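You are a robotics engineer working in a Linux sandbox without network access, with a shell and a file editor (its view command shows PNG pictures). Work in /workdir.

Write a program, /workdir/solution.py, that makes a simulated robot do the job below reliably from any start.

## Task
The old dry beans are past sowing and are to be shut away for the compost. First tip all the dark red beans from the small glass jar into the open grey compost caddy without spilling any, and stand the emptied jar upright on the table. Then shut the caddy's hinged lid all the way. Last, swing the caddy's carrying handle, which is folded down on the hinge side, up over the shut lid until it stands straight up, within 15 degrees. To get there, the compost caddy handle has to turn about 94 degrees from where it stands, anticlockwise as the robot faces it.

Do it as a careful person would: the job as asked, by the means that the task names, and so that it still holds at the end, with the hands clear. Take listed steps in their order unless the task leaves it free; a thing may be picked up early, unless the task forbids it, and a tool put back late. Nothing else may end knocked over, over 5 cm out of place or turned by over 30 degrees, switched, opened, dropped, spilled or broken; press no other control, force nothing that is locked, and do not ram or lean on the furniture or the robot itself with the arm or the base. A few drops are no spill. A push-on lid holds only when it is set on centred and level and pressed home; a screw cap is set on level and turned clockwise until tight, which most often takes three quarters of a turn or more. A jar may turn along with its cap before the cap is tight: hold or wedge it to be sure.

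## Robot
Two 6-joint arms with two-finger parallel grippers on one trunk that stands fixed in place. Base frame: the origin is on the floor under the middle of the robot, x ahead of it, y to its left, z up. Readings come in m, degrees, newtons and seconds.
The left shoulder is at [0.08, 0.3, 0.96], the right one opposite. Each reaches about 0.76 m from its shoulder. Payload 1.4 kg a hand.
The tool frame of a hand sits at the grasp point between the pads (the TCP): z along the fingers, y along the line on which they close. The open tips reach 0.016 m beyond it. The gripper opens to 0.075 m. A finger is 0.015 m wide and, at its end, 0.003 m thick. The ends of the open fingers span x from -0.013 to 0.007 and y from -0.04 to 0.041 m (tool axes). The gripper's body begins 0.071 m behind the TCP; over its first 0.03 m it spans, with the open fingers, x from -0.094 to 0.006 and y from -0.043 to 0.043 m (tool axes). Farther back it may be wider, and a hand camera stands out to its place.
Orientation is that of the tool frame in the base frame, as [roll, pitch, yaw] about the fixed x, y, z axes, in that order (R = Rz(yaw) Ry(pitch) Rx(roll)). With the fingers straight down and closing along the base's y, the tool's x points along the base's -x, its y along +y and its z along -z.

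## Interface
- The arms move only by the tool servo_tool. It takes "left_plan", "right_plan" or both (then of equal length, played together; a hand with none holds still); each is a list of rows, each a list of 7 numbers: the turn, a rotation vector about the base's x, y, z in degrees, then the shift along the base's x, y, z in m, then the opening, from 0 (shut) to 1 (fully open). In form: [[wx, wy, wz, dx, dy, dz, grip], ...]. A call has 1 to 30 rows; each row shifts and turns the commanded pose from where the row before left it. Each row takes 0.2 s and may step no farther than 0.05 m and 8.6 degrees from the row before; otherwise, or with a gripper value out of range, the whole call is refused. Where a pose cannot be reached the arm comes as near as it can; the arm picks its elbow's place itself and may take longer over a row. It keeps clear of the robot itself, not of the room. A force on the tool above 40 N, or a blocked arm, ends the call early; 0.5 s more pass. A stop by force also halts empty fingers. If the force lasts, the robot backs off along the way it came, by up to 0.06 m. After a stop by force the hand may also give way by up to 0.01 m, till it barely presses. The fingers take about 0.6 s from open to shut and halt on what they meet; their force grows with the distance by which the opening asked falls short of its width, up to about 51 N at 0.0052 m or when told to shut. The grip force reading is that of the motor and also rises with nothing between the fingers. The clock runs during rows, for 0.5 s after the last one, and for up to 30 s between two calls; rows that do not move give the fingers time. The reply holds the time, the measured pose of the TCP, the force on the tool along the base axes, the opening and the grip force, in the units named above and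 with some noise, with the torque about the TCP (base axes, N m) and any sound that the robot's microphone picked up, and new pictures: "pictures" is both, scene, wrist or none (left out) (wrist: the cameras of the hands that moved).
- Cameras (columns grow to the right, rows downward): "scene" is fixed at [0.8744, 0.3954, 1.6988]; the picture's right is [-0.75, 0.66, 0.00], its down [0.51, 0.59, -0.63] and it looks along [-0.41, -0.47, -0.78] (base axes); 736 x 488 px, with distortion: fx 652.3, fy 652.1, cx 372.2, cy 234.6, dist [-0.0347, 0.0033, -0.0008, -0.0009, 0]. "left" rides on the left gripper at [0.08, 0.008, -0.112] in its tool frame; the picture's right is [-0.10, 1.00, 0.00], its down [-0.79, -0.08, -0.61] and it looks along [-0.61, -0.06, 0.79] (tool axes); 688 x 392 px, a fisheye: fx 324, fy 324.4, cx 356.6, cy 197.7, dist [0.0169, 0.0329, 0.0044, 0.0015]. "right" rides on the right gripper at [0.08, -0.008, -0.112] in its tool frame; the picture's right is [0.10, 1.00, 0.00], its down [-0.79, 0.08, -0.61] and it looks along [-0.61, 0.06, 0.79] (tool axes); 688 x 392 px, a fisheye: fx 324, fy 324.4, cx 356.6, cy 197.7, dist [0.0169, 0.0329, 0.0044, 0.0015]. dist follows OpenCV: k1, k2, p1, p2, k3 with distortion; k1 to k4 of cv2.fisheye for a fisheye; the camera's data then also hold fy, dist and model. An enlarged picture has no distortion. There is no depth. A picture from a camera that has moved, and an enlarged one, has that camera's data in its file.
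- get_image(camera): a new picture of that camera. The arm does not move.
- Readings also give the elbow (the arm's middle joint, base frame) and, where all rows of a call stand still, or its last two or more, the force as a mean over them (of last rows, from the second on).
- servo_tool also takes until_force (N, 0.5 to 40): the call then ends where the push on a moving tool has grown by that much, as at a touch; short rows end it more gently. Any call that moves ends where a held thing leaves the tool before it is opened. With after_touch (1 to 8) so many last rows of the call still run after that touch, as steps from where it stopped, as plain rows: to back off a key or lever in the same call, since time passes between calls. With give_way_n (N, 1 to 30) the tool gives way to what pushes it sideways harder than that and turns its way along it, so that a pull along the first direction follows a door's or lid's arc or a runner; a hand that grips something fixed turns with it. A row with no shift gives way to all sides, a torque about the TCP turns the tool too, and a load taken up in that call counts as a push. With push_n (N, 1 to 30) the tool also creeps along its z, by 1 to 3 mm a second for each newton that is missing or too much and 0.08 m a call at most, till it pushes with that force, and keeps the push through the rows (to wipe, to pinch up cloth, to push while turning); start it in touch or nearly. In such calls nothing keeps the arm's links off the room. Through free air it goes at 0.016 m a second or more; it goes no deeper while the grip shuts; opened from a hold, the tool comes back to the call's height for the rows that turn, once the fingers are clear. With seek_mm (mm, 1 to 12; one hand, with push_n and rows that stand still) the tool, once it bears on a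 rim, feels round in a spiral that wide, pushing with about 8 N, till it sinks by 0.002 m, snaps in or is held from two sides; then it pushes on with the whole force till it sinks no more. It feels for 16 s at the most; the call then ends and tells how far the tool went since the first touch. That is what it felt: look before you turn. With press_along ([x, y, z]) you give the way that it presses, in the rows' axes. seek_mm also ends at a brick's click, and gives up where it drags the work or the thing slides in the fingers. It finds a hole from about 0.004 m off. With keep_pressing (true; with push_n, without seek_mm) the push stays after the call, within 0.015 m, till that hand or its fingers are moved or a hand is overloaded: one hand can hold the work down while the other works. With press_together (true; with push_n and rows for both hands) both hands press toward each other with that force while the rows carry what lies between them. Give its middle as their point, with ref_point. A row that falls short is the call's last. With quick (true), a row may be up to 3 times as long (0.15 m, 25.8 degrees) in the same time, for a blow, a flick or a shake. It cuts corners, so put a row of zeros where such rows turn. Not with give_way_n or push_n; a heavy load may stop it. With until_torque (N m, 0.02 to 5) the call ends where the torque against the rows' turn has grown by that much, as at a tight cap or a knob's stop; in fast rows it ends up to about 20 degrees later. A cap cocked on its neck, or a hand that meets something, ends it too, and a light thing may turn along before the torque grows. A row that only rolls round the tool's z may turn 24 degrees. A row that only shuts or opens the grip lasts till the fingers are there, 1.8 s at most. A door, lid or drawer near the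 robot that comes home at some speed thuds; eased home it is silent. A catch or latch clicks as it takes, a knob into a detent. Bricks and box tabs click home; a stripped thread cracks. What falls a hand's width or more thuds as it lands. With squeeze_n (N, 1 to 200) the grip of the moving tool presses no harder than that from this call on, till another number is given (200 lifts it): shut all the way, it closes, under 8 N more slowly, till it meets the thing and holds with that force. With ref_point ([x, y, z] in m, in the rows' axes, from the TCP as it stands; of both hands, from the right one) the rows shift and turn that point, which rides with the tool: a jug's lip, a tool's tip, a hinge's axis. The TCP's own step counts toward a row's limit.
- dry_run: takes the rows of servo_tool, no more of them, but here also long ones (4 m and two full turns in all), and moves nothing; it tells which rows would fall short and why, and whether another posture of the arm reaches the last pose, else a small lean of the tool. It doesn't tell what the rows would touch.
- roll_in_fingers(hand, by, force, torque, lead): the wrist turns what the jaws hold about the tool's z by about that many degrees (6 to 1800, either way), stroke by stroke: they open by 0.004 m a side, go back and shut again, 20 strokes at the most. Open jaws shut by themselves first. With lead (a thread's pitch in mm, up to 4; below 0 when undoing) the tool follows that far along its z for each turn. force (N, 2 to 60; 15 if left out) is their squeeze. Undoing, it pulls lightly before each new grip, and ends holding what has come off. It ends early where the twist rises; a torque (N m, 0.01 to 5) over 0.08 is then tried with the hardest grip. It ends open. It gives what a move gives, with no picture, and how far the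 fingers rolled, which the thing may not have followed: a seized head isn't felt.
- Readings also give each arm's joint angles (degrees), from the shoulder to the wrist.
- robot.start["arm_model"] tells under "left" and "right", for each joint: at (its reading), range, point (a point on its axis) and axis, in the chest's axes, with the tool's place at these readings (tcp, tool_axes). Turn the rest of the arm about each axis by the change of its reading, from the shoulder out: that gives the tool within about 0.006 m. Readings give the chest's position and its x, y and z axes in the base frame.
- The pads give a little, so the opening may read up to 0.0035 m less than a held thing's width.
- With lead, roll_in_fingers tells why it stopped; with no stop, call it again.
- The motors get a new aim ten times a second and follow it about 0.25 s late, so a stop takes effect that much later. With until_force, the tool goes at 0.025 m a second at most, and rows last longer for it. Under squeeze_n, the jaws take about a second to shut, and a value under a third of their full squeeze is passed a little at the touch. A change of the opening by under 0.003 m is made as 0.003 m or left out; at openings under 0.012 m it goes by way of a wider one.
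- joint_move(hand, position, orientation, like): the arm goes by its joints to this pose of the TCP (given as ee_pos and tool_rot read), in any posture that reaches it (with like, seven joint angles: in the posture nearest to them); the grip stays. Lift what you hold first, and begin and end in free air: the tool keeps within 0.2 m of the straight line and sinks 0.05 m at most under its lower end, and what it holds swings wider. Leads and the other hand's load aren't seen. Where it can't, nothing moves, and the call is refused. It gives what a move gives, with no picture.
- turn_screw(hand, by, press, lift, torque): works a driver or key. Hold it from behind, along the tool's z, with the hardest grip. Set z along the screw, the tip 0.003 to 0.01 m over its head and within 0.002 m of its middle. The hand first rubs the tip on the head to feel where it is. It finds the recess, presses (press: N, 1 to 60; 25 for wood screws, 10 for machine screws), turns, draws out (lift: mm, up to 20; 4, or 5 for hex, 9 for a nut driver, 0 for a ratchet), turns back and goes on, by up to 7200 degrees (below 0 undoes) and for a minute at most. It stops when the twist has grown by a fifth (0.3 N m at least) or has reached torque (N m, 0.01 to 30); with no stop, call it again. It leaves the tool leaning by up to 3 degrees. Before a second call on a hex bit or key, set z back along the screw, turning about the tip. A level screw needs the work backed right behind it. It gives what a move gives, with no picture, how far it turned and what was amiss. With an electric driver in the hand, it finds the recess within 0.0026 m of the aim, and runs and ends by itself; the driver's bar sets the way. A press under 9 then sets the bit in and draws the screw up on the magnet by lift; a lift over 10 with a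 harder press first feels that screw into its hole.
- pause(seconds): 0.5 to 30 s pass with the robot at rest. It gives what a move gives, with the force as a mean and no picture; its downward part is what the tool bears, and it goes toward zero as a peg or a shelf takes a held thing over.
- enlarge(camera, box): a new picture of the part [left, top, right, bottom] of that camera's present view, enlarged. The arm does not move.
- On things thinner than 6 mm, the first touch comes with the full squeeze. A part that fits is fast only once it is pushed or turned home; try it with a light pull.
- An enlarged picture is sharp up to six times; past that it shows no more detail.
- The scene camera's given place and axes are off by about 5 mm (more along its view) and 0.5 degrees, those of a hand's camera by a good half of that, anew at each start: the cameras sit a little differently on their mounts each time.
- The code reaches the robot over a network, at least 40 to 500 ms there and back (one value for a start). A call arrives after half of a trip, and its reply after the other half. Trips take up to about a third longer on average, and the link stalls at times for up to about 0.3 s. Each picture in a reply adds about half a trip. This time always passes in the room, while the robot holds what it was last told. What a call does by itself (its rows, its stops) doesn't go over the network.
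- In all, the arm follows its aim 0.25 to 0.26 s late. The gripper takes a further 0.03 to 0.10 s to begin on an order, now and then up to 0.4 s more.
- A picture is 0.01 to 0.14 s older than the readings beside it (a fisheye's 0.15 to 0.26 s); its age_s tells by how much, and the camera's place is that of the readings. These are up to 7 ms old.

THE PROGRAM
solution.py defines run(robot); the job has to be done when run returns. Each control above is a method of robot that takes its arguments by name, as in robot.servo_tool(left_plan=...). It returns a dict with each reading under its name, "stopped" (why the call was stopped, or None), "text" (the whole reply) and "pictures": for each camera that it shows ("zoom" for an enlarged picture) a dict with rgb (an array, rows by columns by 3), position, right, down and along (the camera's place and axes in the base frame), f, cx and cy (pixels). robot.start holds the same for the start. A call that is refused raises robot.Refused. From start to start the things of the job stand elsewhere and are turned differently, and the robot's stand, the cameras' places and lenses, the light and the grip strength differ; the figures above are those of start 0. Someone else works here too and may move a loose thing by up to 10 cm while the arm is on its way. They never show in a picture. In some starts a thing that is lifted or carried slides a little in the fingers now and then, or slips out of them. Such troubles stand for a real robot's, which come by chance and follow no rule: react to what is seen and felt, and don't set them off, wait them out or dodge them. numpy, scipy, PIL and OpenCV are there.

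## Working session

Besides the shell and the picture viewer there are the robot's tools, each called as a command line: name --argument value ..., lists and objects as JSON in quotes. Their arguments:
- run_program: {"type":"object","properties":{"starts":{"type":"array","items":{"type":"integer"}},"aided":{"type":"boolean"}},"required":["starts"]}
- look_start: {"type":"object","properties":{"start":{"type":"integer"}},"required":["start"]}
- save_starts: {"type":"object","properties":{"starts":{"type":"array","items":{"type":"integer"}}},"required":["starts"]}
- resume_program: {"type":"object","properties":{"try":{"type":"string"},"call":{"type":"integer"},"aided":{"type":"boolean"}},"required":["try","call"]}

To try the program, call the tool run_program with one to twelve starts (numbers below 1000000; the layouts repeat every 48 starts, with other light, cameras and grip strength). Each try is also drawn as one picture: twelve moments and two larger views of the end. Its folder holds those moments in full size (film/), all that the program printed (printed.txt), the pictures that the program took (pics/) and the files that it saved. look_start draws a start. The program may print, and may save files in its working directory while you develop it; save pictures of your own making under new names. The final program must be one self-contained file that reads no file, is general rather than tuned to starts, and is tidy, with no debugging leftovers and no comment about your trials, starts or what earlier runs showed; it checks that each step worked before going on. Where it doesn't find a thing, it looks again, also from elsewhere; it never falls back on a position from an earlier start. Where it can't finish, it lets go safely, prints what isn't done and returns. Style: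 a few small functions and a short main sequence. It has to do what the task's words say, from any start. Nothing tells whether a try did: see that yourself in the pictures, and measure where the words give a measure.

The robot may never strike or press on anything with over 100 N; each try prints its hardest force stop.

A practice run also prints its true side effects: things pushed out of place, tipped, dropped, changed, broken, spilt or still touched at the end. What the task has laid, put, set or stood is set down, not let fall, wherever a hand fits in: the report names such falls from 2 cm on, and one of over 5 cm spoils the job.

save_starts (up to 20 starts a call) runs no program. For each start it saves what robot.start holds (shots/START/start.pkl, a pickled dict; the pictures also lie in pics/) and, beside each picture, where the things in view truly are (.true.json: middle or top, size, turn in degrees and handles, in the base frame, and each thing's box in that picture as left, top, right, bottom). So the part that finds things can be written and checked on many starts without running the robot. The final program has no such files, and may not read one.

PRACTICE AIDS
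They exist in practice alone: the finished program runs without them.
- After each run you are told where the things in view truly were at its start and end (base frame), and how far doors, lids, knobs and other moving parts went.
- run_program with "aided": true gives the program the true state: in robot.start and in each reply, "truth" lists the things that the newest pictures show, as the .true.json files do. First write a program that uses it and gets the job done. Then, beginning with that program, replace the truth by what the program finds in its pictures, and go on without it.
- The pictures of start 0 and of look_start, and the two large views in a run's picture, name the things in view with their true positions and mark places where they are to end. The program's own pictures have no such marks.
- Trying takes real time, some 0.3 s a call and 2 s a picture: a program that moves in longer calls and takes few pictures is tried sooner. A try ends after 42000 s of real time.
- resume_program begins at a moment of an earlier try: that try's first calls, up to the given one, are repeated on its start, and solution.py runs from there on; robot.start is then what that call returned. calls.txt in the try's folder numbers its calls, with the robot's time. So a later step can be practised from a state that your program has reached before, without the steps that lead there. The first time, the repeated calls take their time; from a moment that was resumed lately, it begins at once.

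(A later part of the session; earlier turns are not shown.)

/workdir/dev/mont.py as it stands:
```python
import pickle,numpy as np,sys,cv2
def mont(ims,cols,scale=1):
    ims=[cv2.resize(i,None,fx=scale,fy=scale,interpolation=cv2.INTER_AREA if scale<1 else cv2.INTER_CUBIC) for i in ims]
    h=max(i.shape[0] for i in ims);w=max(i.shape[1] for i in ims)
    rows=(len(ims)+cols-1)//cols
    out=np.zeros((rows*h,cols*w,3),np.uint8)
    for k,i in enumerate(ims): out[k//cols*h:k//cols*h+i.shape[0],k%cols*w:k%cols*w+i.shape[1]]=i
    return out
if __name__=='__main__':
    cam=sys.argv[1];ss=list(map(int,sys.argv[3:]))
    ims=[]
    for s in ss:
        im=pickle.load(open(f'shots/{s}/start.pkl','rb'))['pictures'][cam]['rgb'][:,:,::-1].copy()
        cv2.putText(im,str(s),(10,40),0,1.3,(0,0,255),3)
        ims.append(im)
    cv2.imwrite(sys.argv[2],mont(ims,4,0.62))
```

```bash
cd /workdir/dev; cat src/d_motion.py
```

```text
from b_vision import *
from c_plan import *


# ---------------------------------------------------------------- moving

class Arm:
    """One arm. Its goal is the posture wanted; its aim lies off that by what the soft joints give."""

    def __init__(self, robot, hand):
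        self.robot, self.hand, self.reply = robot, hand, robot.start
        self.goal = self.aim = self.posture
        self.trim, self.load, self.opening, self.jar, self.clicked = 0, 0.0, OPEN, None, False

    @property
    def pose(self):
        axes = Rotation.from_euler("xyz", self.reply[self.hand + "_tool_rot"], degrees=True).as_matrix()
        return frame(self.reply[self.hand + "_ee_pos"], axes)

    @property
    def posture(self):
        return posture(self.hand, self.pose)

    @property
    def target(self):
        return tool_at(self.hand, self.goal)

    @property
    def width(self):
        return self.reply[self.hand + "_gripper_width"]

    @property
    def shape(self):
        return hand_balls(self.width, self.jar)

    def send(self, rows, **options):
        rows = [[*map(float, step), self.opening / OPEN] for step in rows]
        self.reply = self.robot.servo_tool(**{self.hand + "_plan": rows}, **options)
        self.clicked |= "click" in self.reply["text"]
        if self.reply["stopped"] or "out of reach" in self.reply["text"]:
            self.goal, self.aim, self.trim = self.posture, self.posture, 0
            raise Hitch(f"the {self.hand} arm {self.reply['stopped'] or 'fell short of a pose'}")

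    def follow(self, path, pace=1.0):
        """Go through these postures, easing in and out."""
        self.goal, path = path[-1], resample([self.goal, *path], np.linspace(0, len(path), 4 * len(path) + 4))
        aims = np.vstack([self.aim, np.clip(path + self.load * levers(self.hand, path) / STIFFNESS + self.trim, LOW, HIGH)])
        poses = tool_at(self.hand, aims)
        sizes = [max(np.linalg.norm(step[:3]) / 7, np.linalg.norm(step[3:]) / 0.04, 1e-6) for step in map(row, poses, poses[1:])]
        run = np.r_[0, np.cumsum(sizes)]
        t = np.linspace(0, 1, int(1.5 * run[-1] / pace) + 3)
        poses = tool_at(self.hand, resample(aims, np.interp(run[-1] * t * t * (3 - 2 * t), run, np.arange(len(run)))))
        rows = list(map(row, poses, poses[1:]))
        for part in np.array_split(rows, -(-len(rows) // 30)):
            self.send(part)
        self.aim = aims[-1]

    def glide(self, pose, pace=0.4):
        """Go to a pose in a straight line."""
        start = self.target
        steps = np.outer(np.linspace(0.2, 1, 5), row(start, pose))
        axes = Rotation.from_rotvec(steps[:, :3], degrees=True).as_matrix() @ start[:3, :3]
        self.follow(posture(self.hand, frame(start[:3, 3] + steps[:, 3:], axes)), pace)

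    def travel(self, goal, solids, pace=1.0):
        """Go to a posture round the solids."""
        self.trim = 0
        self.follow(plan_route(self.hand, self.goal, goal, self.shape, solids, self.jar), pace)

    def settle(self, within=0.003):
        """Trim the aim until friction and sag no longer keep the tool from its goal."""
        for gain in (0.8, 1.0, 1.2, 1.2, 1.2, 1.2):
            if apart(self.pose, self.target) < within:
                return
            self.trim = np.clip(self.trim + gain * (self.goal - self.posture), -0.06, 0.06)
            self.follow([self.goal])

    def relax(self):
        """Stop pushing on whatever the tool touches."""
        self.goal, self.trim, self.load = self.posture, 0, 0.0
        self.follow([self.goal])

    def grip(self, opening, squeeze=200):
        self.opening = opening
        self.send(np.zeros((3, 6)), squeeze_n=squeeze)

    def park(self, solids):
        if np.abs(self.goal - PARK[self.hand]).max() < 0.01:
            return
        self.travel(PARK[self.hand], solids)
        angles = Rotation.from_matrix(self.target[:3, :3]).as_euler("xyz", degrees=True)
        self.reply = self.robot.joint_move(hand=self.hand, position=self.target[:3, 3].tolist(), orientation=angles.tolist())


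class Scene:
    """The robot's arms, and what it knows of the caddy and the jar."""

    def __init__(self, robot):
        self.robot, self.arms = robot, [Arm(robot, hand) for hand in BASE]
        self.caddy = self.jar = None
        self.lid, self.handle, self.last_tilt = LID_OPEN, HANDLE_DOWN, POUR_TO

    @property
    def carrier(self):
        return next((arm for arm in self.arms if arm.jar is not None), None)

    def solids(self, lid=True, handle=True, jar=True):
        solids = []
        if self.caddy is not None:
            solids += body_solids(self.caddy) + lid * lid_solids(self.caddy, self.lid) + handle * handle_solids(self.caddy, self.handle)
        if jar and self.jar is not None and not self.carrier:
            solids += jar_solids(self.jar)
        return solids + TRUNK + [PLANTS]

    def view(self, camera="scene", picture=None):
        picture = picture or self.robot.get_image(camera=camera)["pictures"][camera]
        return View(picture, [arm_balls(arm.hand, arm.posture, hand_balls(arm.width)) for arm in self.arms])

    def close_up(self, view, centre, radius):
        u, v = view.project(centre)
        half = radius * view.pixels_per_metre(centre)
        rows, columns = view.light.shape
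        box = np.clip([u - 1.5 * half, v - half, u + 1.5 * half, v + half], 0, [columns, rows] * 2)
        return self.view(picture=self.robot.enlarge(camera="scene", box=box.astype(int).tolist())["pictures"]["zoom"])

    def update(self, view, things):
        """Bring these things ("caddy", "jar") up to date from a view; return those that it doesn't show."""
        missing = set(things)
        if "caddy" in things:
            pose, score = (None, 0) if self.caddy is None else fit_caddy(view, self.caddy, self.lid, self.handle)
            if score < 0.45:
                pose, score = max((pose, score + 0.02), spot_caddy(view, self.lid, self.handle), key=lambda one: one[1])
            if score > 0.38:
                self.caddy, missing = pose, missing - {"caddy"}
        if "jar" in things:
            pose, score = spot_jar(view, self.solids(handle=False, jar=False))
            if score > 0.6:
                self.jar, missing = pose, missing - {"jar"}
        return missing

    def confirm(self, *things):
        """Look again, and object if one of the things has been moved."""
        before = [getattr(self, name) for name in things]
        self.update(self.view(), things)
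        for name, pose in zip(things, before):
            if apart(pose, getattr(self, name)) > 0.015:
                raise Hitch(f"the {name} has moved")

    def locate(self, *things):
        """Find the things: from the scene camera, then with the arms out of its way, then through each hand."""
        missing = self.update(self.view(), things)
        if missing and not self.carrier:
            self.park()
            missing = self.update(self.view(), missing)
            for bearing, lookout, (arm, inward) in product(rad([10, -25, 40]), LOOKOUTS, zip(self.arms[::-1], (1, -1))):
                goal = np.r_[inward * bearing, lookout]
                if missing and gaps(arm.hand, goal, arm.shape, self.solids()).min() > 0.04:
                    arm.travel(goal, self.solids())
                    missing = self.update(self.view(arm.hand), missing)
                    arm.park(self.solids())
        if missing:
            raise Hitch("no camera shows the " + " and the ".join(missing))

    def park(self, but=None):
        for arm in self.arms:
            if arm is not but:
                arm.park(self.solids())

    def cheapest(self, plan):
        """The arm for which plan(hand) costs least, and that plan; the other arm makes way."""
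        arm, (poses, cost) = min(((arm, plan(arm.hand)) for arm in self.arms), key=lambda pair: pair[1][1])
        if cost > 60:
            raise Hitch("neither arm reaches there")
        self.park(but=arm)
        return arm, poses


# ---------------------------------------------------------------- the jar

def sight_jar(scene, arm, guess, slack, least=0.55):
    """Where the standing jar is, as the hand's own camera sees it."""
    view, solids = scene.view(arm.hand), scene.solids(handle=False, jar=False)
    pose, score = fit_jar(view, guess, solids, [slack, slack, 0.025], [0.06, 0.06, 0])
    if score < least:
        raise Hitch("the jar doesn't stand where the hand expects it")
    return frame(place(pose, 0.06 * UP[None])[0] - 0.06 * UP)


def between_pads(jar):
    """A jar's pose in the tool frame, lined up as the pads hold it, with its x pointing away from the hand."""
    middle, axis = place(jar, 0.06 * UP[None])[0] * [1, 0, 1], unit(jar[:3, 2] * [1, 0, 1])
    return frame(middle - 0.06 * axis, np.array([np.cross(Y, axis), Y, axis]).T)


def sight_held_jar(arm, view):
    """Note how the jar now sits in the fingers."""
    pose, score = fit_jar(view, arm.pose @ arm.jar, [], [0.012, 0.006, 0.015], [0.03, 0.2, 0])
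    if score > 0.5:
        arm.jar = between_pads(inverse(arm.pose) @ pose)


def take_jar(scene):
    """Close a hand on the jar, steering by its camera, and lift it just off the table; return the arm."""
    scene.locate("caddy", "jar")
    arm, hold = scene.cheapest(lambda hand: plan_grasp(hand, scene.jar, scene.solids(jar=False)))
    arm.grip(OPEN)
    arm.travel(posture(arm.hand, shift(z=0.07) @ backed(scene.jar @ hold, 0.15) @ turn(Y, rad(25))), scene.solids())
    scene.confirm("caddy", "jar")
    jar = sight_jar(scene, arm, scene.jar, 0.04)
    arm.glide(backed(standing(*jar[:2, 3]) @ hold, 0.1), pace=0.7)
    try:
        for back, slack in ((0.09, 0.03), (0.045, 0.015), (0, 0.008)):
            arm.glide(backed(jar @ hold, back))
            arm.settle()
            jar = sight_jar(scene, arm, jar, slack)
            if back > 0.05:
                hold, _ = plan_grasp(arm.hand, jar, scene.solids(jar=False))
        arm.glide(jar @ hold)
        arm.settle()
        arm.grip(0)
        if not 0.055 < arm.width < 0.071:
            raise Hitch("the fingers have missed the jar")
        jar = sight_jar(scene, arm, jar, 0.008)
    except Hitch:
        let_go(arm)
        raise
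    arm.jar = between_pads(inverse(arm.pose) @ jar)
    scene.jar, arm.load, arm.trim = arm.pose @ arm.jar, FULL_JAR, 0
    arm.glide(shift(z=0.02) @ backed(arm.pose, 0.004), pace=0.2)
    arm.settle(0.007)
    return arm


def let_go(arm):
    arm.jar, arm.load = None, 0.0
    arm.grip(OPEN)
    arm.glide(backed(arm.target, 0.09))
    arm.glide(shift(z=0.05) @ backed(arm.target, 0.02))


def set_down(scene, arm):
    """Lower the jar onto its place until the table bears it, and let go."""
    rock = scene.jar @ shift(JAR_R) @ turn(Y, rad(np.arange(0, 16))) @ shift(-JAR_R) @ inverse(arm.jar)
    clear = gaps(arm.hand, posture(arm.hand, rock), hand_balls(arm.width), [table_top(scene.jar[2, 3])])[:, 0]
    down = rock[np.argmax(clear >= min(0.004, clear.max()))]
    arm.glide(shift(z=0.02) @ down)
    arm.settle()
    arm.load = 0.0
    for depth in (0.003, 0.008, 0.013, 0.018):
        arm.glide(shift(z=-depth) @ down, pace=0.1)
        if arm.pose[2, 3] < down[2, 3] + 0.002:
            break
    arm.relax()
    let_go(arm)


def pick_up(scene):
    """Lift the jar; one that only the fingertips reach is first stood nearer and taken again."""
    arm = take_jar(scene)
    out = (scene.jar[:3, 3] - BASE[arm.hand]) * [1, 1, 0]
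    if np.linalg.norm(out) > EASY_REACH + 0.04:
        scene.jar = frame(EASY_REACH * unit(out) - out) @ scene.jar
        set_down(scene, arm)
        arm = take_jar(scene)
    arm.glide(shift(z=0.03) @ backed(arm.target, 0.015))
    return arm


def sight_caddy(scene, arm, view, caddy, point, slack):
    """The caddy's pose, shifted so that a point of it lies where the hand's own camera sees it."""
    held = [] if arm.jar is None else jar_solids(arm.pose @ arm.jar)
    pose, score = fit_near_caddy(view, caddy, scene.lid, scene.handle, slack, held)
    if score < 0.5:
        raise Hitch("the caddy doesn't stand where the hand expects it")
    return frame(place(pose, point[None])[0] - place(caddy, point[None])[0]) @ caddy


def pour(scene, arm):
    """Tip the jar over the caddy's opening, slowly, and right it again."""
    sight_held_jar(arm, scene.view(arm.hand))
    jars, _ = plan_pour(arm.hand, scene.caddy, arm.jar, scene.solids(), scene.last_tilt)
    arm.travel(posture(arm.hand, jars[0] @ inverse(arm.jar)), scene.solids(), pace=0.7)
    arm.settle(0.006)
    scene.confirm("caddy")
    view = scene.view(arm.hand)
    sight_held_jar(arm, view)
    caddy = sight_caddy(scene, arm, view, scene.caddy, RIM * UP, 0.025)
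    path = posture(arm.hand, caddy @ inverse(scene.caddy) @ jars @ inverse(arm.jar))
    for part, pace in ((path[:5], 0.4), (path[5:11], 0.25), (path[11:], 0.15)):
        arm.follow(part, pace)
        arm.settle(0.006)
        scene.view(arm.hand)
    arm.load = EMPTY_JAR
    arm.send(np.zeros((6, 6)))
    arm.follow(path[::-1], pace=0.6)


def carry_back(scene, arm):
    arm.travel(posture(arm.hand, shift(z=0.05) @ backed(scene.jar @ inverse(arm.jar), 0.02)), scene.solids(), pace=0.7)


def tip_beans(scene):
    arm = scene.carrier or pick_up(scene)
    pour(scene, arm)
    carry_back(scene, arm)
    view = scene.view(arm.hand)
    sight_held_jar(arm, view)
    if bean_area(view, arm.pose @ arm.jar) > 1e-4:
        scene.last_tilt += rad(4)
        raise Hitch("there are beans left in the jar")


def stand_jar(scene):
    arm = scene.carrier
    if arm:
        set_down(scene, arm)
        sight_jar(scene, arm, scene.jar, 0.03, least=0.2)


# ---------------------------------------------------------------- the lid and the handle

def nudge_lid(scene):
    scene.locate("caddy")
    arm, poses = scene.cheapest(lambda hand: plan_nudge(hand, scene.caddy, scene.solids(lid=False) + [table_top()]))
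    path = posture(arm.hand, poses)
    arm.grip(0)
    arm.travel(path[0], scene.solids())
    scene.confirm("caddy")
    arm.follow(path[1:], pace=0.5)
    view = scene.view()
    scene.lid = max((0, LID_OPEN), key=lambda lid: fit_caddy(view, scene.caddy, lid, scene.handle)[1])
    if scene.lid:
        arm.follow(path[::-1], pace=0.5)
        raise Hitch("the lid hasn't come down")


def press_lid(scene):
    if any(arm.clicked for arm in scene.arms):
        return
    scene.locate("caddy")
    arm, pose = scene.cheapest(lambda hand: plan_press(hand, scene.caddy, scene.solids(lid=False) + [table_top()]))
    arm.grip(0)
    arm.travel(posture(arm.hand, shift(z=0.04) @ pose), scene.solids())
    scene.confirm("caddy")
    try:
        arm.glide(pose, pace=0.2)
        for force in (3, 6, 9, 12, 16, 21, 27, 34):
            if not arm.clicked:
                arm.load = -force
                arm.follow([arm.goal], pace=0.3)
    finally:
        arm.load = 0.0
        arm.glide(shift(z=0.05) @ pose)
    if not arm.clicked:
        raise Hitch("the lid's catch hasn't clicked")


def measure_handle(scene):
    view = scene.view()
    scene.update(view, ["caddy"])
    view = scene.close_up(view, scene.caddy[:3, 3] + 0.18 * UP, 0.2)
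    scene.handle, _ = handle_angle(view, fit_caddy(view, scene.caddy, scene.lid, None)[0], scene.lid)
    return scene.handle


def take_handle(scene):
    """Pinch the handle's strap, steering by the hand's camera; return the arm, the caddy's pose for it and the swing."""
    arm, swing = scene.cheapest(lambda hand: plan_swing(hand, scene.caddy, scene.handle, scene.solids(handle=False) + [table_top()]))
    before, point = swing[0] @ shift(z=-0.06), swing[0][:3, 3]
    arm.grip(WIDE)
    near = posture(arm.hand, scene.caddy @ before)
    arm.travel(plan_look(arm.hand, near, scene.caddy[:3, 3] + 0.15 * UP, scene.solids() + [table_top()]), scene.solids())
    scene.confirm("caddy")
    caddy = sight_caddy(scene, arm, scene.view(arm.hand), scene.caddy, point, 0.03)
    arm.travel(posture(arm.hand, caddy @ before), scene.solids())
    arm.glide(caddy @ swing[0] @ shift(z=-0.035))
    arm.settle()
    scene.view(arm.hand)
    arm.glide(caddy @ swing[0])
    arm.settle()
    scene.view(arm.hand)
    arm.grip(0, squeeze=10)
    return arm, caddy, swing


def raise_handle(scene):
    scene.park()
    if abs(measure_handle(scene)) < rad(9):
        return
    arm, caddy, swing = take_handle(scene)
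    try:
        if not 0.003 < arm.width < 0.025:
            raise Hitch("the fingers have missed the handle")
        arm.follow(posture(arm.hand, caddy @ swing[1:]), pace=0.4)
        scene.handle = 0
        for _ in range(3):
            arm.settle(0.005)
            if not rad(3) < abs(measure_handle(scene)) < rad(25):
                break
            arm.glide(handle_frame(caddy, -scene.handle) @ inverse(handle_frame(caddy, 0)) @ arm.target, pace=0.3)
    finally:
        arm.grip(WIDE)
        arm.glide(arm.target @ shift(z=-0.06))
    scene.park()
    if abs(measure_handle(scene)) > rad(9):
        raise Hitch("the handle doesn't stand straight up")


# ---------------------------------------------------------------- the job

def clear_view(scene):
    scene.update(scene.view(picture=scene.robot.start["pictures"]["scene"]), ["caddy", "jar"])
    scene.park()


def withdraw(scene):
    if scene.carrier:
        carry_back(scene, scene.carrier)
        set_down(scene, scene.carrier)
    scene.park()


def persist(step, scene, tries=6):
    """Try a step until it works; say whether it did."""
    for _ in range(tries):
        try:
            arm = scene.carrier
            if arm and arm.width < 0.05:
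                arm.jar, arm.load = None, 0.0
                arm.glide(shift(z=0.04) @ arm.target)
                let_go(arm)
            step(scene)
            return True
        except (Hitch, scene.robot.Refused) as hitch:
            print(f"{step.__name__}: {hitch}")
    return False


STEPS = [(clear_view, "moving the arms out of the camera's way"), (tip_beans, "tipping all the beans into the caddy"),
         (stand_jar, "standing the jar on the table"), (nudge_lid, "lowering the lid"), (press_lid, "pressing the lid shut"),
         (raise_handle, "standing the handle straight up")]


def run(robot):
    scene = Scene(robot)
    for done, (step, _) in enumerate(STEPS):
        if not persist(step, scene):
            print("Not done:", "; ".join(words for _, words in STEPS[done:]))
            break
    persist(withdraw, scene)
```

```bash
cd /workdir/dev; cat wrap.py build.py g7.py tr.py cl.py; ls /workdir; ls /workdir/runs* 2>/dev/null | head -50
```

```text
"""Logging harness round main.py (development only)."""
import sys,pickle,time,traceback,functools,numpy as np
sys.path.insert(0,'/workdir/dev')
import main as M
OUT=sys.stdout
M.print=lambda *a:(print(' '.join(map(str,a))[:110]),log('PRINT',*a))
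np.set_printoptions(precision=3,suppress=True,linewidth=200)
LOG=open('log.txt','w'); REC=[]; S={}; CALLS=[]; LIMIT=330
class Enough(BaseException): pass
def log(*a): print('%5.1f'%S.get('t',0),*a,file=LOG,flush=True)
def truth(name):
    return S.get('truth',{}).get(name)
class Spy:
    def __init__(s,r): s.r=r; s.start=r.start; s.Refused=r.Refused; s.note(r.start,'start'); s.n=0
    def note(s,o,what):
        S['t']=o.get('time_s',S.get('t',0))
        for t in o.get('truth') or []: S.setdefault('truth',{})[t['name']]=t
        ex=[l for l in o['text'].split('\n') if l and not l.startswith(('time_s','left_','right_','chest')) and 'allow a turn' not in l and 'stops so far' not in l] if what in('servo_tool','joint_move') else []
        if ex: log('   !',S.get('n'),[e[:230] for e in ex if 'picture' not in e and 'truth' not in e])
    def __getattr__(s,k):
        def f(**kw):
            o=getattr(s.r,k)(**kw); s.n+=1; S['n']=s.n; s.note(o,k); CALLS.append(dict(n=s.n,kind=k,step=S.get('step'),kw=kw,o={a:b for a,b in o.items() if a not in('pictures','arm_model')},truth=dict(S.get('truth',{}))))
            if s.n>=LIMIT: raise Enough()
            return o
        return f
def hook(owner,name,after):
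    f=getattr(owner,name)
    @functools.wraps(f)
    def g(*a,**k):
        t=time.time(); o=f(*a,**k); after(o,time.time()-t,*a,**k); return o
    setattr(owner,name,g)
def tj():
    t=truth('jar of bean seeds'); return None if t is None else np.array(t['centre'])
def tc():
    c,l=truth('compost caddy'),truth('compost caddy lid')
    if c is None: return None
    d=np.array(l['pivot'][:2])-c['centre'][:2]; return M.standing(*c['centre'][:2],np.arctan2(d[1],d[0]))
def mm(v): return (np.asarray(v)*1000).round().astype(int)
def ej(p): return mm(p[:3,3]+.043*p[:3,2]-tj()) if tj() is not None and p is not None else None
def ec(p):
    if tc() is None or p is None: return None
    r=M.row(tc(),p); return np.r_[mm(r[3:]),round(r[2])]
def now(n): t=truth(n); return t and t['now']
def on_view(v,dt,scene,camera='scene',picture=None):
    a=[a for a in scene.arms if a.hand==camera]; c=scene.carrier
    REC.append(dict(n=S.get('n',0),step=S.get('step'),camera=camera,picture=v.picture,blockers=v.blockers,correction=0,truth=dict(S.get('truth',{})),caddy=scene.caddy,jar=scene.jar,lid=scene.lid,handle=scene.handle,pose=a[0].pose if a else None,held=c and c.pose@c.jar,fits=[]))
    if c: log('   held jar err',ej(c.pose@c.jar),'tilt %.0f'%np.degrees(M.tilt_of(c.pose@c.jar)),(truth('jar of bean seeds') or {}).get('tilt'),'w',c.width)
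def install():
    hook(M.Scene,'view',on_view)
    hook(M.Scene,'update',lambda o,dt,s,v,th:log('update',S.get('n'),sorted(th),'missing',sorted(o),'caddy',ec(s.caddy),'jar',None if s.carrier else ej(s.jar),'scores',[round(float(f[2]),2) for f in REC[-1]['fits']]))
    hook(M,'fit',lambda o,dt,v,p,*a,**k:REC[-1]['fits'].append((p,o[0],o[1])))
    hook(M,'sight_jar',lambda o,dt,s,a,g,sl,least=0:log('sight_jar',S['n'],'moved',mm((o-g)[:3,3]),'err',ej(o),'inhand',mm(M.place(M.inverse(a.pose),(o[:3,3]+[0,0,.06])[None])[0]),'%.2f'%REC[-1]['fits'][-1][2]))
    hook(M,'sight_caddy',lambda o,dt,s,a,v,c,g,sl:log('sight_caddy',S['n'],'moved',mm((o-c)[:3,3]),'err',ec(o),'%.2f'%REC[-1]['fits'][-1][2],'rel',ej(a.pose@a.jar)-ec(o)[:3] if a.jar is not None and tj() is not None and tc() is not None else ''))
    def hj(o,dt,a,v):
        h=M.inverse(a.jar); log('held: pitch %.0f h %.0f d %.0f'%(np.degrees(-np.arcsin(h[2,2])),h[2,3]*1e3,h[0,3]*1e3),'%.2f'%(REC[-1]['fits'] or [[0,0,0]])[-1][2])
    hook(M,'sight_held_jar',hj)
    hook(M,'handle_angle',lambda o,dt,*a:log('handle %.1f'%np.degrees(o[0]),'%.2f'%o[1],'true',now('compost caddy handle'),'lid',now('compost caddy lid')))
    hook(M,'bean_area',lambda o,dt,*a:log('bean_area %.0f mm2'%(o*1e6)))
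    for n in ('plan_grasp','plan_nudge','plan_press','plan_swing'): hook(M,n,lambda o,dt,h,*a,n=n:log(n,h,'%.1f'%o[1]))
    def pp(o,dt,h,c,j,so,t):
        u=o[0][:,2,:3]; log('plan_pour %.1f'%o[1],'side',np.degrees(np.arctan2(-u[:,1],-u[:,0]))[::4].round(),'gap',mm(M.gaps(h,M.posture(h,o[0]@M.inverse(j)),M.hand_balls(.066,j),so).min()))
    hook(M,'plan_pour',pp)
    hook(M,'plan_route',lambda o,dt,h,a,b,sh,so,j=None:log('route',h,'gap',mm(M.gaps(h,o,sh,so).min()),'table',mm(M.gaps(h,o,sh,[M.table_top()]).min()),'%.1fs'%dt))
    f=M.Arm.settle
    def settle(a,*x,**k):
        n=S['n']; e=mm((a.pose-M.tool_at(a.hand,a.goal))[:3,3]); f(a,*x,**k); log('   settle',e,'->',mm((a.pose-M.tool_at(a.hand,a.goal))[:3,3]),S['n']-n,np.degrees(a.trim+np.zeros(6)).round(1))
    M.Arm.settle=settle
    hook(M.Arm,'grip',lambda o,dt,a,w,**k:log('grip',a.hand,w,'->',a.width))
    for n in ('clear_view','tip_beans','stand_jar','nudge_lid','press_lid','raise_handle','withdraw','set_down','let_go'):
        def mk(f,n=n):
            @functools.wraps(f)
            def g(*a,**k):
                log('==',n,'call',S.get('n',0))
                if n not in('set_down','let_go'): S['step']=n
                try: return f(*a,**k)
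                except M.Hitch as e: log('HITCH',n,e); raise
            return g
        setattr(M,n,mk(getattr(M,n)))
    M.STEPS[:]=[(getattr(M,f.__name__),w) for f,w in M.STEPS]
def run(robot):
    install(); t=time.time()
    try: M.run(Spy(robot))
    except Enough: print('CUT')
    except Exception: log(traceback.format_exc()); print('CRASH',traceback.format_exc()[-300:])
    log('end real %.0f'%(time.time()-t)); pickle.dump(REC,open('rec.pkl','wb')); pickle.dump(CALLS,open('calls.pkl','wb'))
import re
out=''
for f in ('a_base','b_vision','c_plan','d_motion'):
    s=open(f'/workdir/dev/src/{f}.py').read()
    out+=re.sub(r'from [abc]_\w+ import \*\n','',s)
open('/workdir/dev/main.py','w').write(out)
from ov import *
ims=[]
for run in sys.argv[1:]:
    R=[r for r in load(run) if r['camera']!='scene' and r['step']=='raise_handle']
    for r in R:
        v=mk(r); t=tcad(r); ang=rad(r['truth']['compost caddy handle']['now'])
        if r['fits']: f=r['fits'][0][1]; s=r['fits'][0][2]
        ims.append(draw(v,[(f,caddy_dashes(v,f,0,r['handle'],.006))],.9,edges=False,text='%s %d %.2f h%.0f/%.0f'%(run,r['n'],s,np.degrees(r['handle']),np.degrees(ang))))
cv2.imwrite('v.png',mont(ims[:15],3))
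import sys,pickle,glob,numpy as np
C=pickle.load(open(glob.glob(f'/workdir/runs/{sys.argv[1]}')[0]+'/calls.pkl','rb'))
last={}
for c in C:
    t=c['truth']; o=[]
    for n,k in (('jar of bean seeds','jar'),('compost caddy','caddy')):
        if n in t:
            p=np.array(t[n]['centre'])*1e3; y=t[n]['yaw']
            if k in last and (np.abs(p-last[k][0]).max()>2.5 or (k=='caddy' and abs(y-last[k][1])>1.5)) and (k=='caddy' or max(p[2],last[k][0][2])<790): o.append('%s %s turn %.0f'%(k,(p-last[k][0]).round(),y-last[k][1]))
            last[k]=(p,y)
    if o: print(c['n'],c['step'],c['kind'],*o)
import sys,pickle,glob; sys.path.insert(0,'/workdir/dev')
from main import *
np.set_printoptions(precision=0,suppress=True,linewidth=200)
C=pickle.load(open(glob.glob(f'/workdir/runs/{sys.argv[1]}')[0]+'/calls.pkl','rb'))
for c in C[int(sys.argv[2])-1:int(sys.argv[3])]:
    o=c['o']; h=c['kw'].get('hand') or ('left' if 'left_plan' in c['kw'] else 'right' if 'right_plan' in c['kw'] else None)
    if not h: continue
    rows=np.array(c['kw'].get(h+'_plan',np.zeros((1,7))))
    print(c['n'],h[0],len(rows),'d',rows[:,3:6].sum(0)*1e3,rows[:,:3].sum(0),'p',np.array(o[h+'_ee_pos'])*1e3,'F',np.array(o[h+'_contact_force']),'q',np.array(o[h+'_joint angles'])[[0,1,3,4,5,6]],'w%.0f'%(o[h+'_gripper_width']*1e3),(o['stopped'] or '')[15:60],'click'*('click' in o['text']),'OOR'*('out of reach' in o['text']))
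dev
pics
runs
shots
solution.py
start0
002_start1
005_start0
006_start8
007_start32
008_start14
008_start15
008_start33
008_start43
009_start41
010_start41
011_start41
012_start41
013_start26
013_start41
014_start26
014_start41
015_start35
016_start0
016_start15
016_start8
017_start35
018_start0
019_start0
020_start0
020_start1
020_start12
020_start22
020_start25
020_start30
021_start22
022_start22
023_start22
024_start1
024_start12
024_start20
024_start22
024_start25
024_start43
```

View /workdir/start0/pics/000_scene.png

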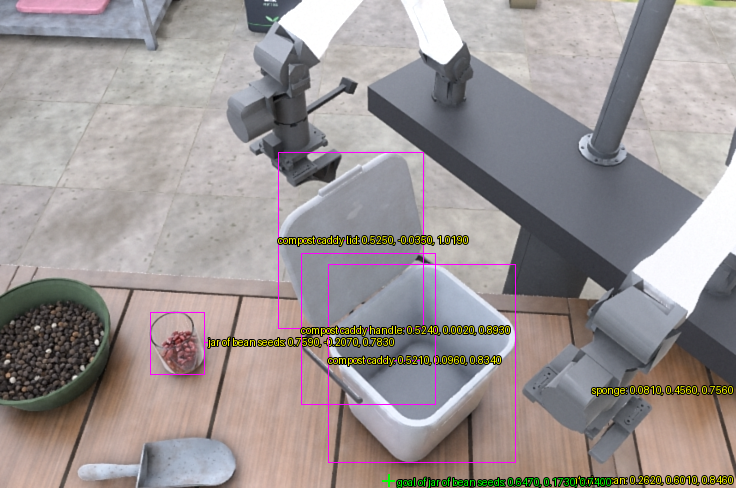

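```bash
cd /workdir/runs; for r in 024_start1 024_start12 024_start20; do echo "#### $r"; cut -c1-170 $r/log.txt | grep -v "route\|   settle"; done
```

```text
#### 024_start1
  0.0 == clear_view call 0
  0.0 update None ['caddy', 'jar'] missing [] caddy [ 6 -4  0 -1] jar [ 0 -4  0] scores [0.54, 0.54, 0.39, 0.36, 0.4, 0.22, 0.77]
 15.1 == tip_beans call 4
 15.1 update 5 ['caddy', 'jar'] missing [] caddy [ 6 -4  0 -1] jar [-1 -6  0] scores [0.55, 0.75]
 15.1 plan_grasp left 551.5
 15.1 plan_grasp right 0.1
 17.3 grip right 0.075 -> 0.075
 22.9 update 8 ['caddy', 'jar'] missing [] caddy [ 6 -4  0 -1] jar [ 0 -8  0] scores [0.55, 0.77]
 22.9 sight_jar 9 moved [16 14 13] err [16  6 13] inhand [-69  12 183] 0.83
 28.4 sight_jar 13 moved [-5  0  5] err [11  7 18] inhand [-23   2  85] 0.78
 28.4 plan_grasp right 0.1
 30.5 sight_jar 15 moved [-2 -2 -1] err [ 9  5 16] inhand [-5 -1 45] 0.87
 32.6 sight_jar 17 moved [-1 -2 -2] err [ 8  3 15] inhand [ 6 -2  2] 1.00
 36.4 grip right 0 -> 0.0655
 36.4 sight_jar 21 moved [0 0 0] err [ 9  1 15] inhand [5 0 1] 1.00
 42.5    held jar err [10  1 18] tilt 0 0 w 0.0655
 42.5 held: pitch 26 h 66 d 2 0.98
 42.5 plan_pour 4.1 side [69. 51. 47. 52. 52.] gap 25
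 71.1    held jar err [-6 12 16] tilt 66 63 w 0.0655
 71.1 update 29 ['caddy'] missing [] caddy [ 5 -5  0 -1] jar None scores [0.53]
 71.1    held jar err [-6 12 16] tilt 66 63 w 0.0655
 71.1 held: pitch 26 h 66 d 2 0.95
 71.1 sight_caddy 30 moved [-11  23   3] err [-6 19  3 -1] 1.00 rel [ 0 -7 13]
 78.3    held jar err [-5 16 15] tilt 86 82 w 0.0655
 85.9    held jar err [-3 11 11] tilt 104 101 w 0.0655
 98.3    held jar err [-3  6  4] tilt 123 121 w 0.0648
120.4    held jar err [ 9  3 15] tilt 1 3 w 0.0643
120.4 held: pitch 28 h 65 d 5 0.84
120.4 bean_area 0 mm2
120.4 == stand_jar call 47
120.4 == set_down call 47
128.2 == let_go call 51
129.6 grip right 0.075 -> 0.075
134.2 sight_jar 55 moved [1 0 6] err [12  2 21] inhand [  6   0 123] 0.69
134.2 == nudge_lid call 55
134.2 update 56 ['caddy'] missing [] caddy [ 8 -4  0 -1] jar [11  2 15] scores [0.54]
134.2 plan_nudge left 2.4
134.2 plan_nudge right 0.1
137.9 grip right 0 -> 0.0
143.3 update 59 ['caddy'] missing [] caddy [ 8 -4  0 -1] jar [11  2 15] scores [0.55]
147.6 == press_lid call 61
147.6 update 62 ['caddy'] missing [] caddy [ 2 -5  0  1] jar [11  2 15] scores [0.46]
147.6 plan_press left 4.2
147.6 plan_press right 7.2
159.9 grip left 0 -> 0.0
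165.5 update 68 ['caddy'] missing [] caddy [ 7 -4  0  1] jar [11  2 15] scores [0.46]
174.0    ! 73 ['heard: click']
177.2 == raise_handle call 74
183.6 update 77 ['caddy'] missing [] caddy [ 5 -4  0 -1] jar [11  2 15] scores [0.46]
183.6 handle -94.0 0.62 true -94.0 lid -0.0
183.6 plan_swing left 0.5
183.6 plan_swing right 0.5
189.4 grip left 0.055 -> 0.0552
196.0 update 81 ['caddy'] missing [] caddy [ 5 -4  0 -1] jar [11  2 15] scores [0.45]
196.0 sight_caddy 82 moved [-5  2 -6] err [ 0 -2 -6 -1] 0.78 rel 
208.3 grip left 0 -> 0.0141
226.2 update 98 ['caddy'] missing [] caddy [ 8 -6  0 -2] jar [11  2 15] scores [0.48]
226.2 handle -1.5 0.56 true -2.7 lid -0.0
228.8 grip left 0.055 -> 0.0545
237.0 update 104 ['caddy'] missing [] caddy [ 6 -5  0 -2] jar [11  2 15] scores [0.54]
237.0 handle -1.5 0.63 true -2.7 lid -0.0
237.0 == withdraw call 105
237.0 end real 306
#### 024_start12
  0.0 == clear_view call 0
  0.0 update None ['caddy', 'jar'] missing ['jar'] caddy [ 0 -9  0  1] jar None scores [0.53, 0.52, 0.46, 0.45, 0.15, 0.46, 0.38]
 14.9 == tip_beans call 4
 14.9 update 5 ['caddy', 'jar'] missing ['jar'] caddy [ 1 -7  0  1] jar None scores [0.53]
 14.9 update 6 ['jar'] missing ['jar'] caddy [ 1 -7  0  1] jar None scores [0.4]
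 20.6 update 8 ['jar'] missing [] caddy [ 1 -7  0  1] jar [16 13  0] scores [0.9, 0.61]
 26.7 plan_grasp left 102.0
 26.7 plan_grasp right 3.3
 28.4 grip right 0.075 -> 0.075
 36.6 update 14 ['caddy', 'jar'] missing ['jar'] caddy [ 2 -7  0  1] jar [16 13  0] scores [0.53, 0.44]
 36.6 sight_jar 15 moved [-12 -14   9] err [ 4 -1  9] inhand [-42   8 165] 0.93
 42.4 sight_jar 19 moved [-7  1  1] err [-3  0 10] inhand [-17   6  94] 0.89
 42.4 plan_grasp right 3.1
 44.9 sight_jar 21 moved [ 2 -3 -2] err [-2 -3  8] inhand [-1 -2 48] 0.93
 47.2 sight_jar 23 moved [-1  1  0] err [-3 -2  8] inhand [ 8 -1  5] 1.07
 50.1 grip right 0 -> 0.0666
 50.1 sight_jar 26 moved [-5  3  3] err [-5  2 11] inhand [4 2 7] 1.00
 55.6    held jar err [-3 -1 12] tilt 1 1 w 0.0666
 55.6 held: pitch 25 h 68 d -0 1.11
 55.6 plan_pour 0.7 side [-31. -30. -32. -32. -32.] gap 38
 73.5    held jar err [ 1 -1  9] tilt 66 64 w 0.0664
 73.5 update 33 ['caddy'] missing [] caddy [ 2 -7  0  1] jar None scores [0.48]
 73.5    held jar err [ 1 -1  9] tilt 66 64 w 0.0664
 73.5 held: pitch 19 h 70 d -1 1.05
 73.5 sight_caddy 34 moved [-10   8  -8] err [-8  1 -8  1] 0.78 rel [ 7  0 18]
 79.4    held jar err [ 1 -3 12] tilt 85 77 w 0.0666
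 84.0    held jar err [ 1 -6 13] tilt 104 97 w 0.0664
 90.8    held jar err [ 0 -9 10] tilt 123 116 w 0.0663
110.0    held jar err [-3 -4  7] tilt 1 3 w 0.0663
110.0 held: pitch 21 h 69 d -1 0.86
110.0 bean_area 0 mm2
110.0 == stand_jar call 46
110.0 == set_down call 46
117.5 == let_go call 50
118.9 grip right 0.075 -> 0.075
123.9 sight_jar 54 moved [-1 -1  0] err [-2 -4 11] inhand [ 12  31 126] 0.61
123.9 == nudge_lid call 54
123.9 update 55 ['caddy'] missing [] caddy [ 1 -8  0  1] jar [-1 -3 11] scores [0.52]
123.9 plan_nudge left 26.8
123.9 plan_nudge right 0.2
127.7 grip right 0 -> 0.0
134.8 update 58 ['caddy'] missing [] caddy [ 2 -7  0  1] jar [-1 -3 11] scores [0.55]
139.1 == press_lid call 60
139.1 update 61 ['caddy'] missing [] caddy [ 1 -6  0  0] jar [-1 -3 11] scores [0.45]
139.1 plan_press left 3.2
139.1 plan_press right 3.9
151.6 grip left 0 -> 0.0
157.7 update 67 ['caddy'] missing [] caddy [ 2 -7  0  0] jar [-1 -3 11] scores [0.48]
165.7    ! 72 ['heard: click']
168.5 == raise_handle call 73
175.6 update 76 ['caddy'] missing [] caddy [ -2 -11   0   1] jar [-1 -3 11] scores [0.53]
175.6 handle -92.5 0.47 true -94.0 lid -0.0
175.6 plan_swing left 0.7
175.6 plan_swing right 0.5
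181.3 grip right 0.055 -> 0.0545
189.4 update 81 ['caddy'] missing [] caddy [  2 -15   0   0] jar [-1 -3 11] scores [0.5]
189.4 sight_caddy 82 moved [-5 18 -9] err [-3  3 -9  0] 0.79 rel 
202.4 grip right 0 -> 0.0153
220.7 update 98 ['caddy'] missing [] caddy [ -1 -16   0   2] jar [-1 -3 11] scores [0.42, 0.42, 0.42, 0.42, 0.42, 0.42, 0.15]
220.7 handle -4.5 0.61 true -6.0 lid -0.0
231.6 update 107 ['caddy'] missing [] caddy [  0 -17   0   2] jar [-1 -3 11] scores [0.43, 0.42, 0.41, 0.42, 0.4, 0.27, 0.15]
231.6 handle 0.0 0.62 true -1.2 lid -0.0
236.0 grip right 0.055 -> 0.0543
244.4 update 113 ['caddy'] missing [] caddy [ -1 -13   0   0] jar [-1 -3 11] scores [0.54]
244.4 handle 0.0 0.63 true -1.3 lid -0.0
244.4 == withdraw call 114
244.4 end real 302
#### 024_start20
  0.0 == clear_view call 0
  0.0 update None ['caddy', 'jar'] missing [] caddy [3 5 0 0] jar [0 7 0] scores [0.54, 0.55, 0.53, 0.37, 0.37, 0.32, 0.8]
 15.4 == tip_beans call 4
 15.4 update 5 ['caddy', 'jar'] missing [] caddy [3 5 0 0] jar [0 7 0] scores [0.55, 0.79]
 15.4 plan_grasp left 1185.6
 15.4 plan_grasp right 14.9
 17.4 grip right 0.075 -> 0.0749
 23.8 update 8 ['caddy', 'jar'] missing [] caddy [3 5 0 0] jar [0 7 0] scores [0.56, 0.8]
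 23.8 sight_jar 9 moved [  4  -3 -12] err [  4   4 -12] inhand [-15  -1 217] 0.88
 28.1 sight_jar 12 moved [15  0  5] err [19  4 -7] inhand [ -7  -5 127] 0.90
 28.1 plan_grasp right 43.8
 31.3 sight_jar 15 moved [ 7 -1  8] err [26  3  1] inhand [ 1 -2 78] 0.77
 35.1 sight_jar 19 moved [-1 -1  2] err [25  2  3] inhand [ 4 -1 37] 0.88
 39.6 grip right 0 -> 0.0655
 39.6 sight_jar 24 moved [-1 -1 -2] err [21  0  1] inhand [ 7 -1 37] 0.80
 45.3 == set_down call 28
 55.5 == let_go call 33
 56.9 grip right 0.075 -> 0.0749
 61.4 update 37 ['caddy', 'jar'] missing [] caddy [3 5 0 0] jar [0 8 0] scores [0.55, 0.88]
 61.4 plan_grasp left 58.5
 61.4 plan_grasp right 0.2
 63.5 grip right 0.075 -> 0.0749
 66.5 update 40 ['caddy', 'jar'] missing [] caddy [3 5 0 0] jar [0 9 0] scores [0.55, 0.87]
 66.5 sight_jar 41 moved [ -4 -10  -6] err [-3 -2 -6] inhand [-36  -8 177] 0.95
 71.8 sight_jar 45 moved [ 4  1 -1] err [ 1 -1 -8] inhand [-20  -1  96] 0.86
 71.8 plan_grasp right 0.1
 75.0 sight_jar 48 moved [8 5 2] err [ 9  5 -5] inhand [-13   3  54] 0.84
 77.2 sight_jar 50 moved [ 0 -2  2] err [10  3 -3] inhand [ 3 -2 -1] 1.02
 79.9 grip right 0 -> 0.0655
 79.9 sight_jar 53 moved [-2  3  0] err [ 8  4 -3] inhand [ 4  2 -1] 0.99
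 84.7    held jar err [10  0 -2] tilt 0 0 w 0.0655
 84.7 held: pitch 20 h 63 d 2 1.10
 84.7 plan_pour 0.6 side [52. 46. 38. 36. 39.] gap 38
 97.6    held jar err [ 3  5 -4] tilt 65 64 w 0.0655
 97.6 update 59 ['caddy'] missing [] caddy [3 5 0 0] jar None scores [0.59]
 97.6    held jar err [ 3  5 -4] tilt 65 64 w 0.0655
 97.6 held: pitch 20 h 66 d 7 1.05
 97.6 sight_caddy 60 moved [ 1 -5 -4] err [ 3  0 -4  0] 0.90 rel [2 0 1]
102.7    held jar err [ 6  0 -2] tilt 85 83 w 0.0655
107.6    held jar err [ 7 -1 -1] tilt 104 101 w 0.0655
118.0    held jar err [7 0 0] tilt 123 121 w 0.0655
134.4    held jar err [ 4  1 -5] tilt 0 6 w 0.0655
134.4 held: pitch 19 h 63 d 2 0.87
134.4 bean_area 0 mm2
134.4 == stand_jar call 75
134.4 == set_down call 75
142.0 == let_go call 79
143.3 grip right 0.075 -> 0.0749
147.9 sight_jar 83 moved [10  1 -4] err [16  3 -7] inhand [ 30  -2 134] 0.73
147.9 == nudge_lid call 83
147.9 update 84 ['caddy'] missing [] caddy [3 5 0 0] jar [ 6  2 -3] scores [0.54]
147.9 plan_nudge left 0.1
147.9 plan_nudge right 3.2
158.3 grip left 0 -> 0.0
166.1 update 90 ['caddy'] missing [] caddy [3 5 0 0] jar [ 6  2 -3] scores [0.54]
170.3 == press_lid call 92
170.3 update 93 ['caddy'] missing [] caddy [ 5  4  0 -1] jar [ 6  2 -3] scores [0.51]
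170.3 plan_press left 5.0
170.3 plan_press right 5.1
172.6 grip left 0 -> 0.0
177.5 update 96 ['caddy'] missing [] caddy [ 4  5  0 -1] jar [ 6  2 -3] scores [0.53]
184.9    ! 100 ['heard: click']
188.0 == raise_handle call 101
195.4 update 104 ['caddy'] missing [] caddy [ 4  4  0 -1] jar [ 6  2 -3] scores [0.55]
195.4 handle -94.0 0.65 true -94.0 lid -0.0
195.4 plan_swing left 0.5
195.4 plan_swing right 0.5
200.3 grip right 0.055 -> 0.0551
208.6 update 109 ['caddy'] missing [] caddy [ 4  4  0 -1] jar [ 6  2 -3] scores [0.53]
208.6 sight_caddy 110 moved [-1 -5 -9] err [ 3  0 -9 -1] 0.84 rel 
220.9 grip right 0 -> 0.0143
238.6 update 126 ['caddy'] missing [] caddy [-2 11  0  1] jar [ 6  2 -3] scores [0.43, 0.43, 0.43, 0.42, 0.43, 0.31, 0.23]
238.6 handle -1.5 0.58 true -4.6 lid -0.0
242.7 grip right 0.055 -> 0.0546
252.4 update 132 ['caddy'] missing [] caddy [-2  9  0  1] jar [ 6  2 -3] scores [0.54]
252.4 handle -3.0 0.65 true -4.5 lid -0.0
252.4 == withdraw call 133
252.4 end real 319
```

```bash
cd /workdir/runs; cut -c1-170 024_start22/log.txt | head -70; cd ../dev; cat ov.py
```

```text
  0.0 == clear_view call 0
  0.0 update None ['caddy', 'jar'] missing [] caddy [  5 -13   0   0] jar [-3 -6  0] scores [0.49, 0.49, 0.49, 0.29, 0.3, 0.19, 0.95]
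  0.0 route left gap 37 table 129 0.4s
  8.9 route right gap 68 table 129 0.4s
 15.4 == tip_beans call 4
 15.4 update 5 ['caddy', 'jar'] missing [] caddy [  5 -12   0   1] jar [-3 -6  0] scores [0.49, 0.98]
 15.4 plan_grasp left 13674.1
 15.4 plan_grasp right 7.4
 17.8 grip right 0.075 -> 0.0749
 17.8 route right gap 68 table 164 0.4s
 23.8 update 8 ['caddy', 'jar'] missing [] caddy [  5 -12   0   1] jar [-2 -7  0] scores [0.49, 0.97]
 23.8 sight_jar 9 moved [ 3 -1 24] err [ 1 -8 24] inhand [-40   2 185] 0.77
 29.1    settle [-1 -1  0] -> [-1 -1  0] 0 [0. 0. 0. 0. 0. 0.]
 29.1 sight_jar 12 moved [5 2 0] err [ 6 -6 24] inhand [  0   3 111] 0.81
 29.1 plan_grasp right 13.1
 33.0    settle [ 0 -2  8] -> [0 0 0] 1 [ 0.1  0.8 -0.7  0.3 -0.1  0. ]
 33.0 sight_jar 15 moved [ 1  1 -3] err [ 7 -5 21] inhand [ 8  2 67] 0.77
 42.4    settle [1 2 6] -> [ 4  1 15] 6 [-0.  -0.7 -2.  -0.5 -0.3 -0.1]
 42.4 sight_jar 23 moved [ 5  0 -2] err [ 7 -4 19] inhand [28 -2 27] 0.98
 51.1    settle [ 6  1 24] -> [ 9  0 21] 6 [ 0.   3.4 -2.   3.4 -0.9 -1.3]
 52.8 grip right 0 -> 0.0032
 52.8 == let_go call 31
 54.5 grip right 0.075 -> 0.0745
 59.4 HITCH tip_beans the fingers have missed the jar
 59.4 PRINT tip_beans: the fingers have missed the jar
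 59.4 == tip_beans call 34
 59.4 update 35 ['caddy', 'jar'] missing [] caddy [  5 -13   0   0] jar [-3 -7  0] scores [0.5, 0.91]
 59.4 plan_grasp left 11564.8
 59.4 plan_grasp right 6.3
 62.0 grip right 0.075 -> 0.0745
 62.0 route right gap 104 table 100 0.5s
 64.9 update 38 ['caddy', 'jar'] missing [] caddy [  5 -12   0   1] jar [-4 -6  0] scores [0.49, 0.89]
 64.9 sight_jar 39 moved [18  0 18] err [15 -6 18] inhand [-43   1 200] 0.85
 72.2    settle [-1 -1  4] -> [ 0 -2  0] 2 [ 0.1  0.8 -0.5  0.5  0.1  0. ]
 72.2 sight_jar 44 moved [-12   1   1] err [ 2 -5 20] inhand [ 3  3 92] 0.82
 72.2 plan_grasp right 9.1
 74.7    settle [-1 -1  0] -> [-1 -1  0] 0 [ 0.1  0.8 -0.5  0.5  0.1  0. ]
 74.7 sight_jar 46 moved [4 5 1] err [ 7  0 21] inhand [ 4  6 67] 0.84
 82.1    settle [ 3  1 11] -> [ 1  0 -2] 4 [ 0.1  1.6 -2.   1.8 -0.5 -0.1]
 82.1 sight_jar 52 moved [10 -4 -2] err [15 -4 19] inhand [ 8 -4 30] 0.90
 84.9    settle [ -4   2 -19] -> [ 1  1 -1] 1 [-0.1  0.6 -2.   1.1 -0.2 -0.2]
 86.4 grip right 0 -> 0.0651
 86.4 sight_jar 56 moved [ 2 -3  2] err [17 -3 20] inhand [ 7 -4 30] 0.94
 92.2    settle [ -2   0 -14] -> [1 0 3] 2 [-0.  -1.4  0.1 -0.6 -0.1  0. ]
 92.2 == set_down call 59
 95.9    settle [3 0 7] -> [0 0 2] 1 [-0.  -1.2  0.4 -0.5 -0.1  0. ]
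101.9 == let_go call 63
103.5 grip right 0.075 -> 0.0749
108.5 update 67 ['caddy', 'jar'] missing [] caddy [  5 -12   0   1] jar [-3 -9  0] scores [0.5, 0.89]
108.5 plan_grasp left 5102.1
108.5 plan_grasp right 0.1
111.0 grip right 0.075 -> 0.0749
111.0 route right gap 115 table 104 0.5s
113.8 update 70 ['caddy', 'jar'] missing [] caddy [  5 -12   0   1] jar [-3 -9  0] scores [0.48, 0.88]
113.8 sight_jar 71 moved [11 -1 18] err [  7 -10  18] inhand [-64  -3 174] 0.89
119.0    settle [-2  0  0] -> [-2  0  0] 0 [0. 0. 0. 0. 0. 0.]
119.0 sight_jar 74 moved [-1  2  4] err [ 6 -8 21] inhand [-22   2  90] 0.82
119.0 plan_grasp right 0.1
123.9    settle [0 0 6] -> [0 0 1] 2 [ 0.   1.  -0.3  0.1 -0.2  0.2]
123.9 sight_jar 78 moved [-3  5 -5] err [ 2 -4 16] inhand [-2  5 46] 0.82
126.3    settle [-1  0  0] -> [-1  0  0] 0 [ 0.   1.  -0.3  0.1 -0.2  0.2]
126.3 sight_jar 80 moved [ 6  0 -1] err [ 1 -1 15] inhand [1 0 8] 1.04
128.0    settle [-1  0 -1] -> [-1  0 -1] 0 [ 0.   1.  -0.3  0.1 -0.2  0.2]
129.5 grip right 0 -> 0.0661
129.5 sight_jar 83 moved [ 1 -5  0] err [ 2 -3 15] inhand [ 2 -5  3] 1.04
134.5    settle [ 1  0 -7] -> [ 0 -1 -1] 1 [-0.  -1.   0.5  0.5  0.1 -0. ]
136.2    held jar err [ 3  2 19] tilt 0 0 w 0.0661
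136.2 held: pitch 26 h 64 d 2 1.07
136.2 plan_pour 0.7 side [-44. -38. -34. -34. -36.] gap 38
136.2 route right gap 44 table 47 0.5s
import sys,pickle,glob; sys.path.insert(0,'/workdir/dev')
from main import *
from mont import mont
np.set_printoptions(precision=1,suppress=True,linewidth=200)
def load(run): return pickle.load(open(glob.glob(f'/workdir/runs/{run}')[0]+'/rec.pkl','rb'))
def mk(r): return View(r['picture'],r['blockers'])
def tcad(r):
    c,l=r['truth']['compost caddy'],r['truth']['compost caddy lid']; d=np.array(l['pivot'][:2])-c['centre'][:2]; return standing(*c['centre'][:2],np.arctan2(d[1],d[0]))
def draw(v,sets,k=1.0,edges=True,text=''):
    im=v.picture['rgb'][:,:,::-1].copy()
    if edges: im[v.edges.min(2)==0]=(0,170,0)
    im=cv2.resize(im,None,fx=k,fy=k,interpolation=cv2.INTER_CUBIC)
    for (pose,d),col in zip(sets,[(0,0,255),(255,80,0),(0,255,255)]):
        for u,w in zip(*v.project(place(pose,d[:,0]))): cv2.circle(im,(int((u+.5)*k),int((w+.5)*k)),1,col,-1)
    cv2.putText(im,text,(5,22),0,.7,(0,255,255),2); return im
if __name__=='__main__':
    ims=[]
    for run in sys.argv[1:]:
      for r in load(run):
        if r['step']=='raise_handle' and r['camera']!='scene' and r['fits']:
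            v=mk(r); g,f,sc=r['fits'][0]; t=tcad(r)
            ims.append(draw(v,[(f,caddy_dashes(v,f,0,r['handle'],.005)),(t,caddy_dashes(v,t,0,rad(r['truth']['compost caddy handle']['now']),.01))],.95,text='%s %d %.2f'%(run,r['n'],sc)))
    cv2.imwrite('v.png',mont(ims[:12],3))
```

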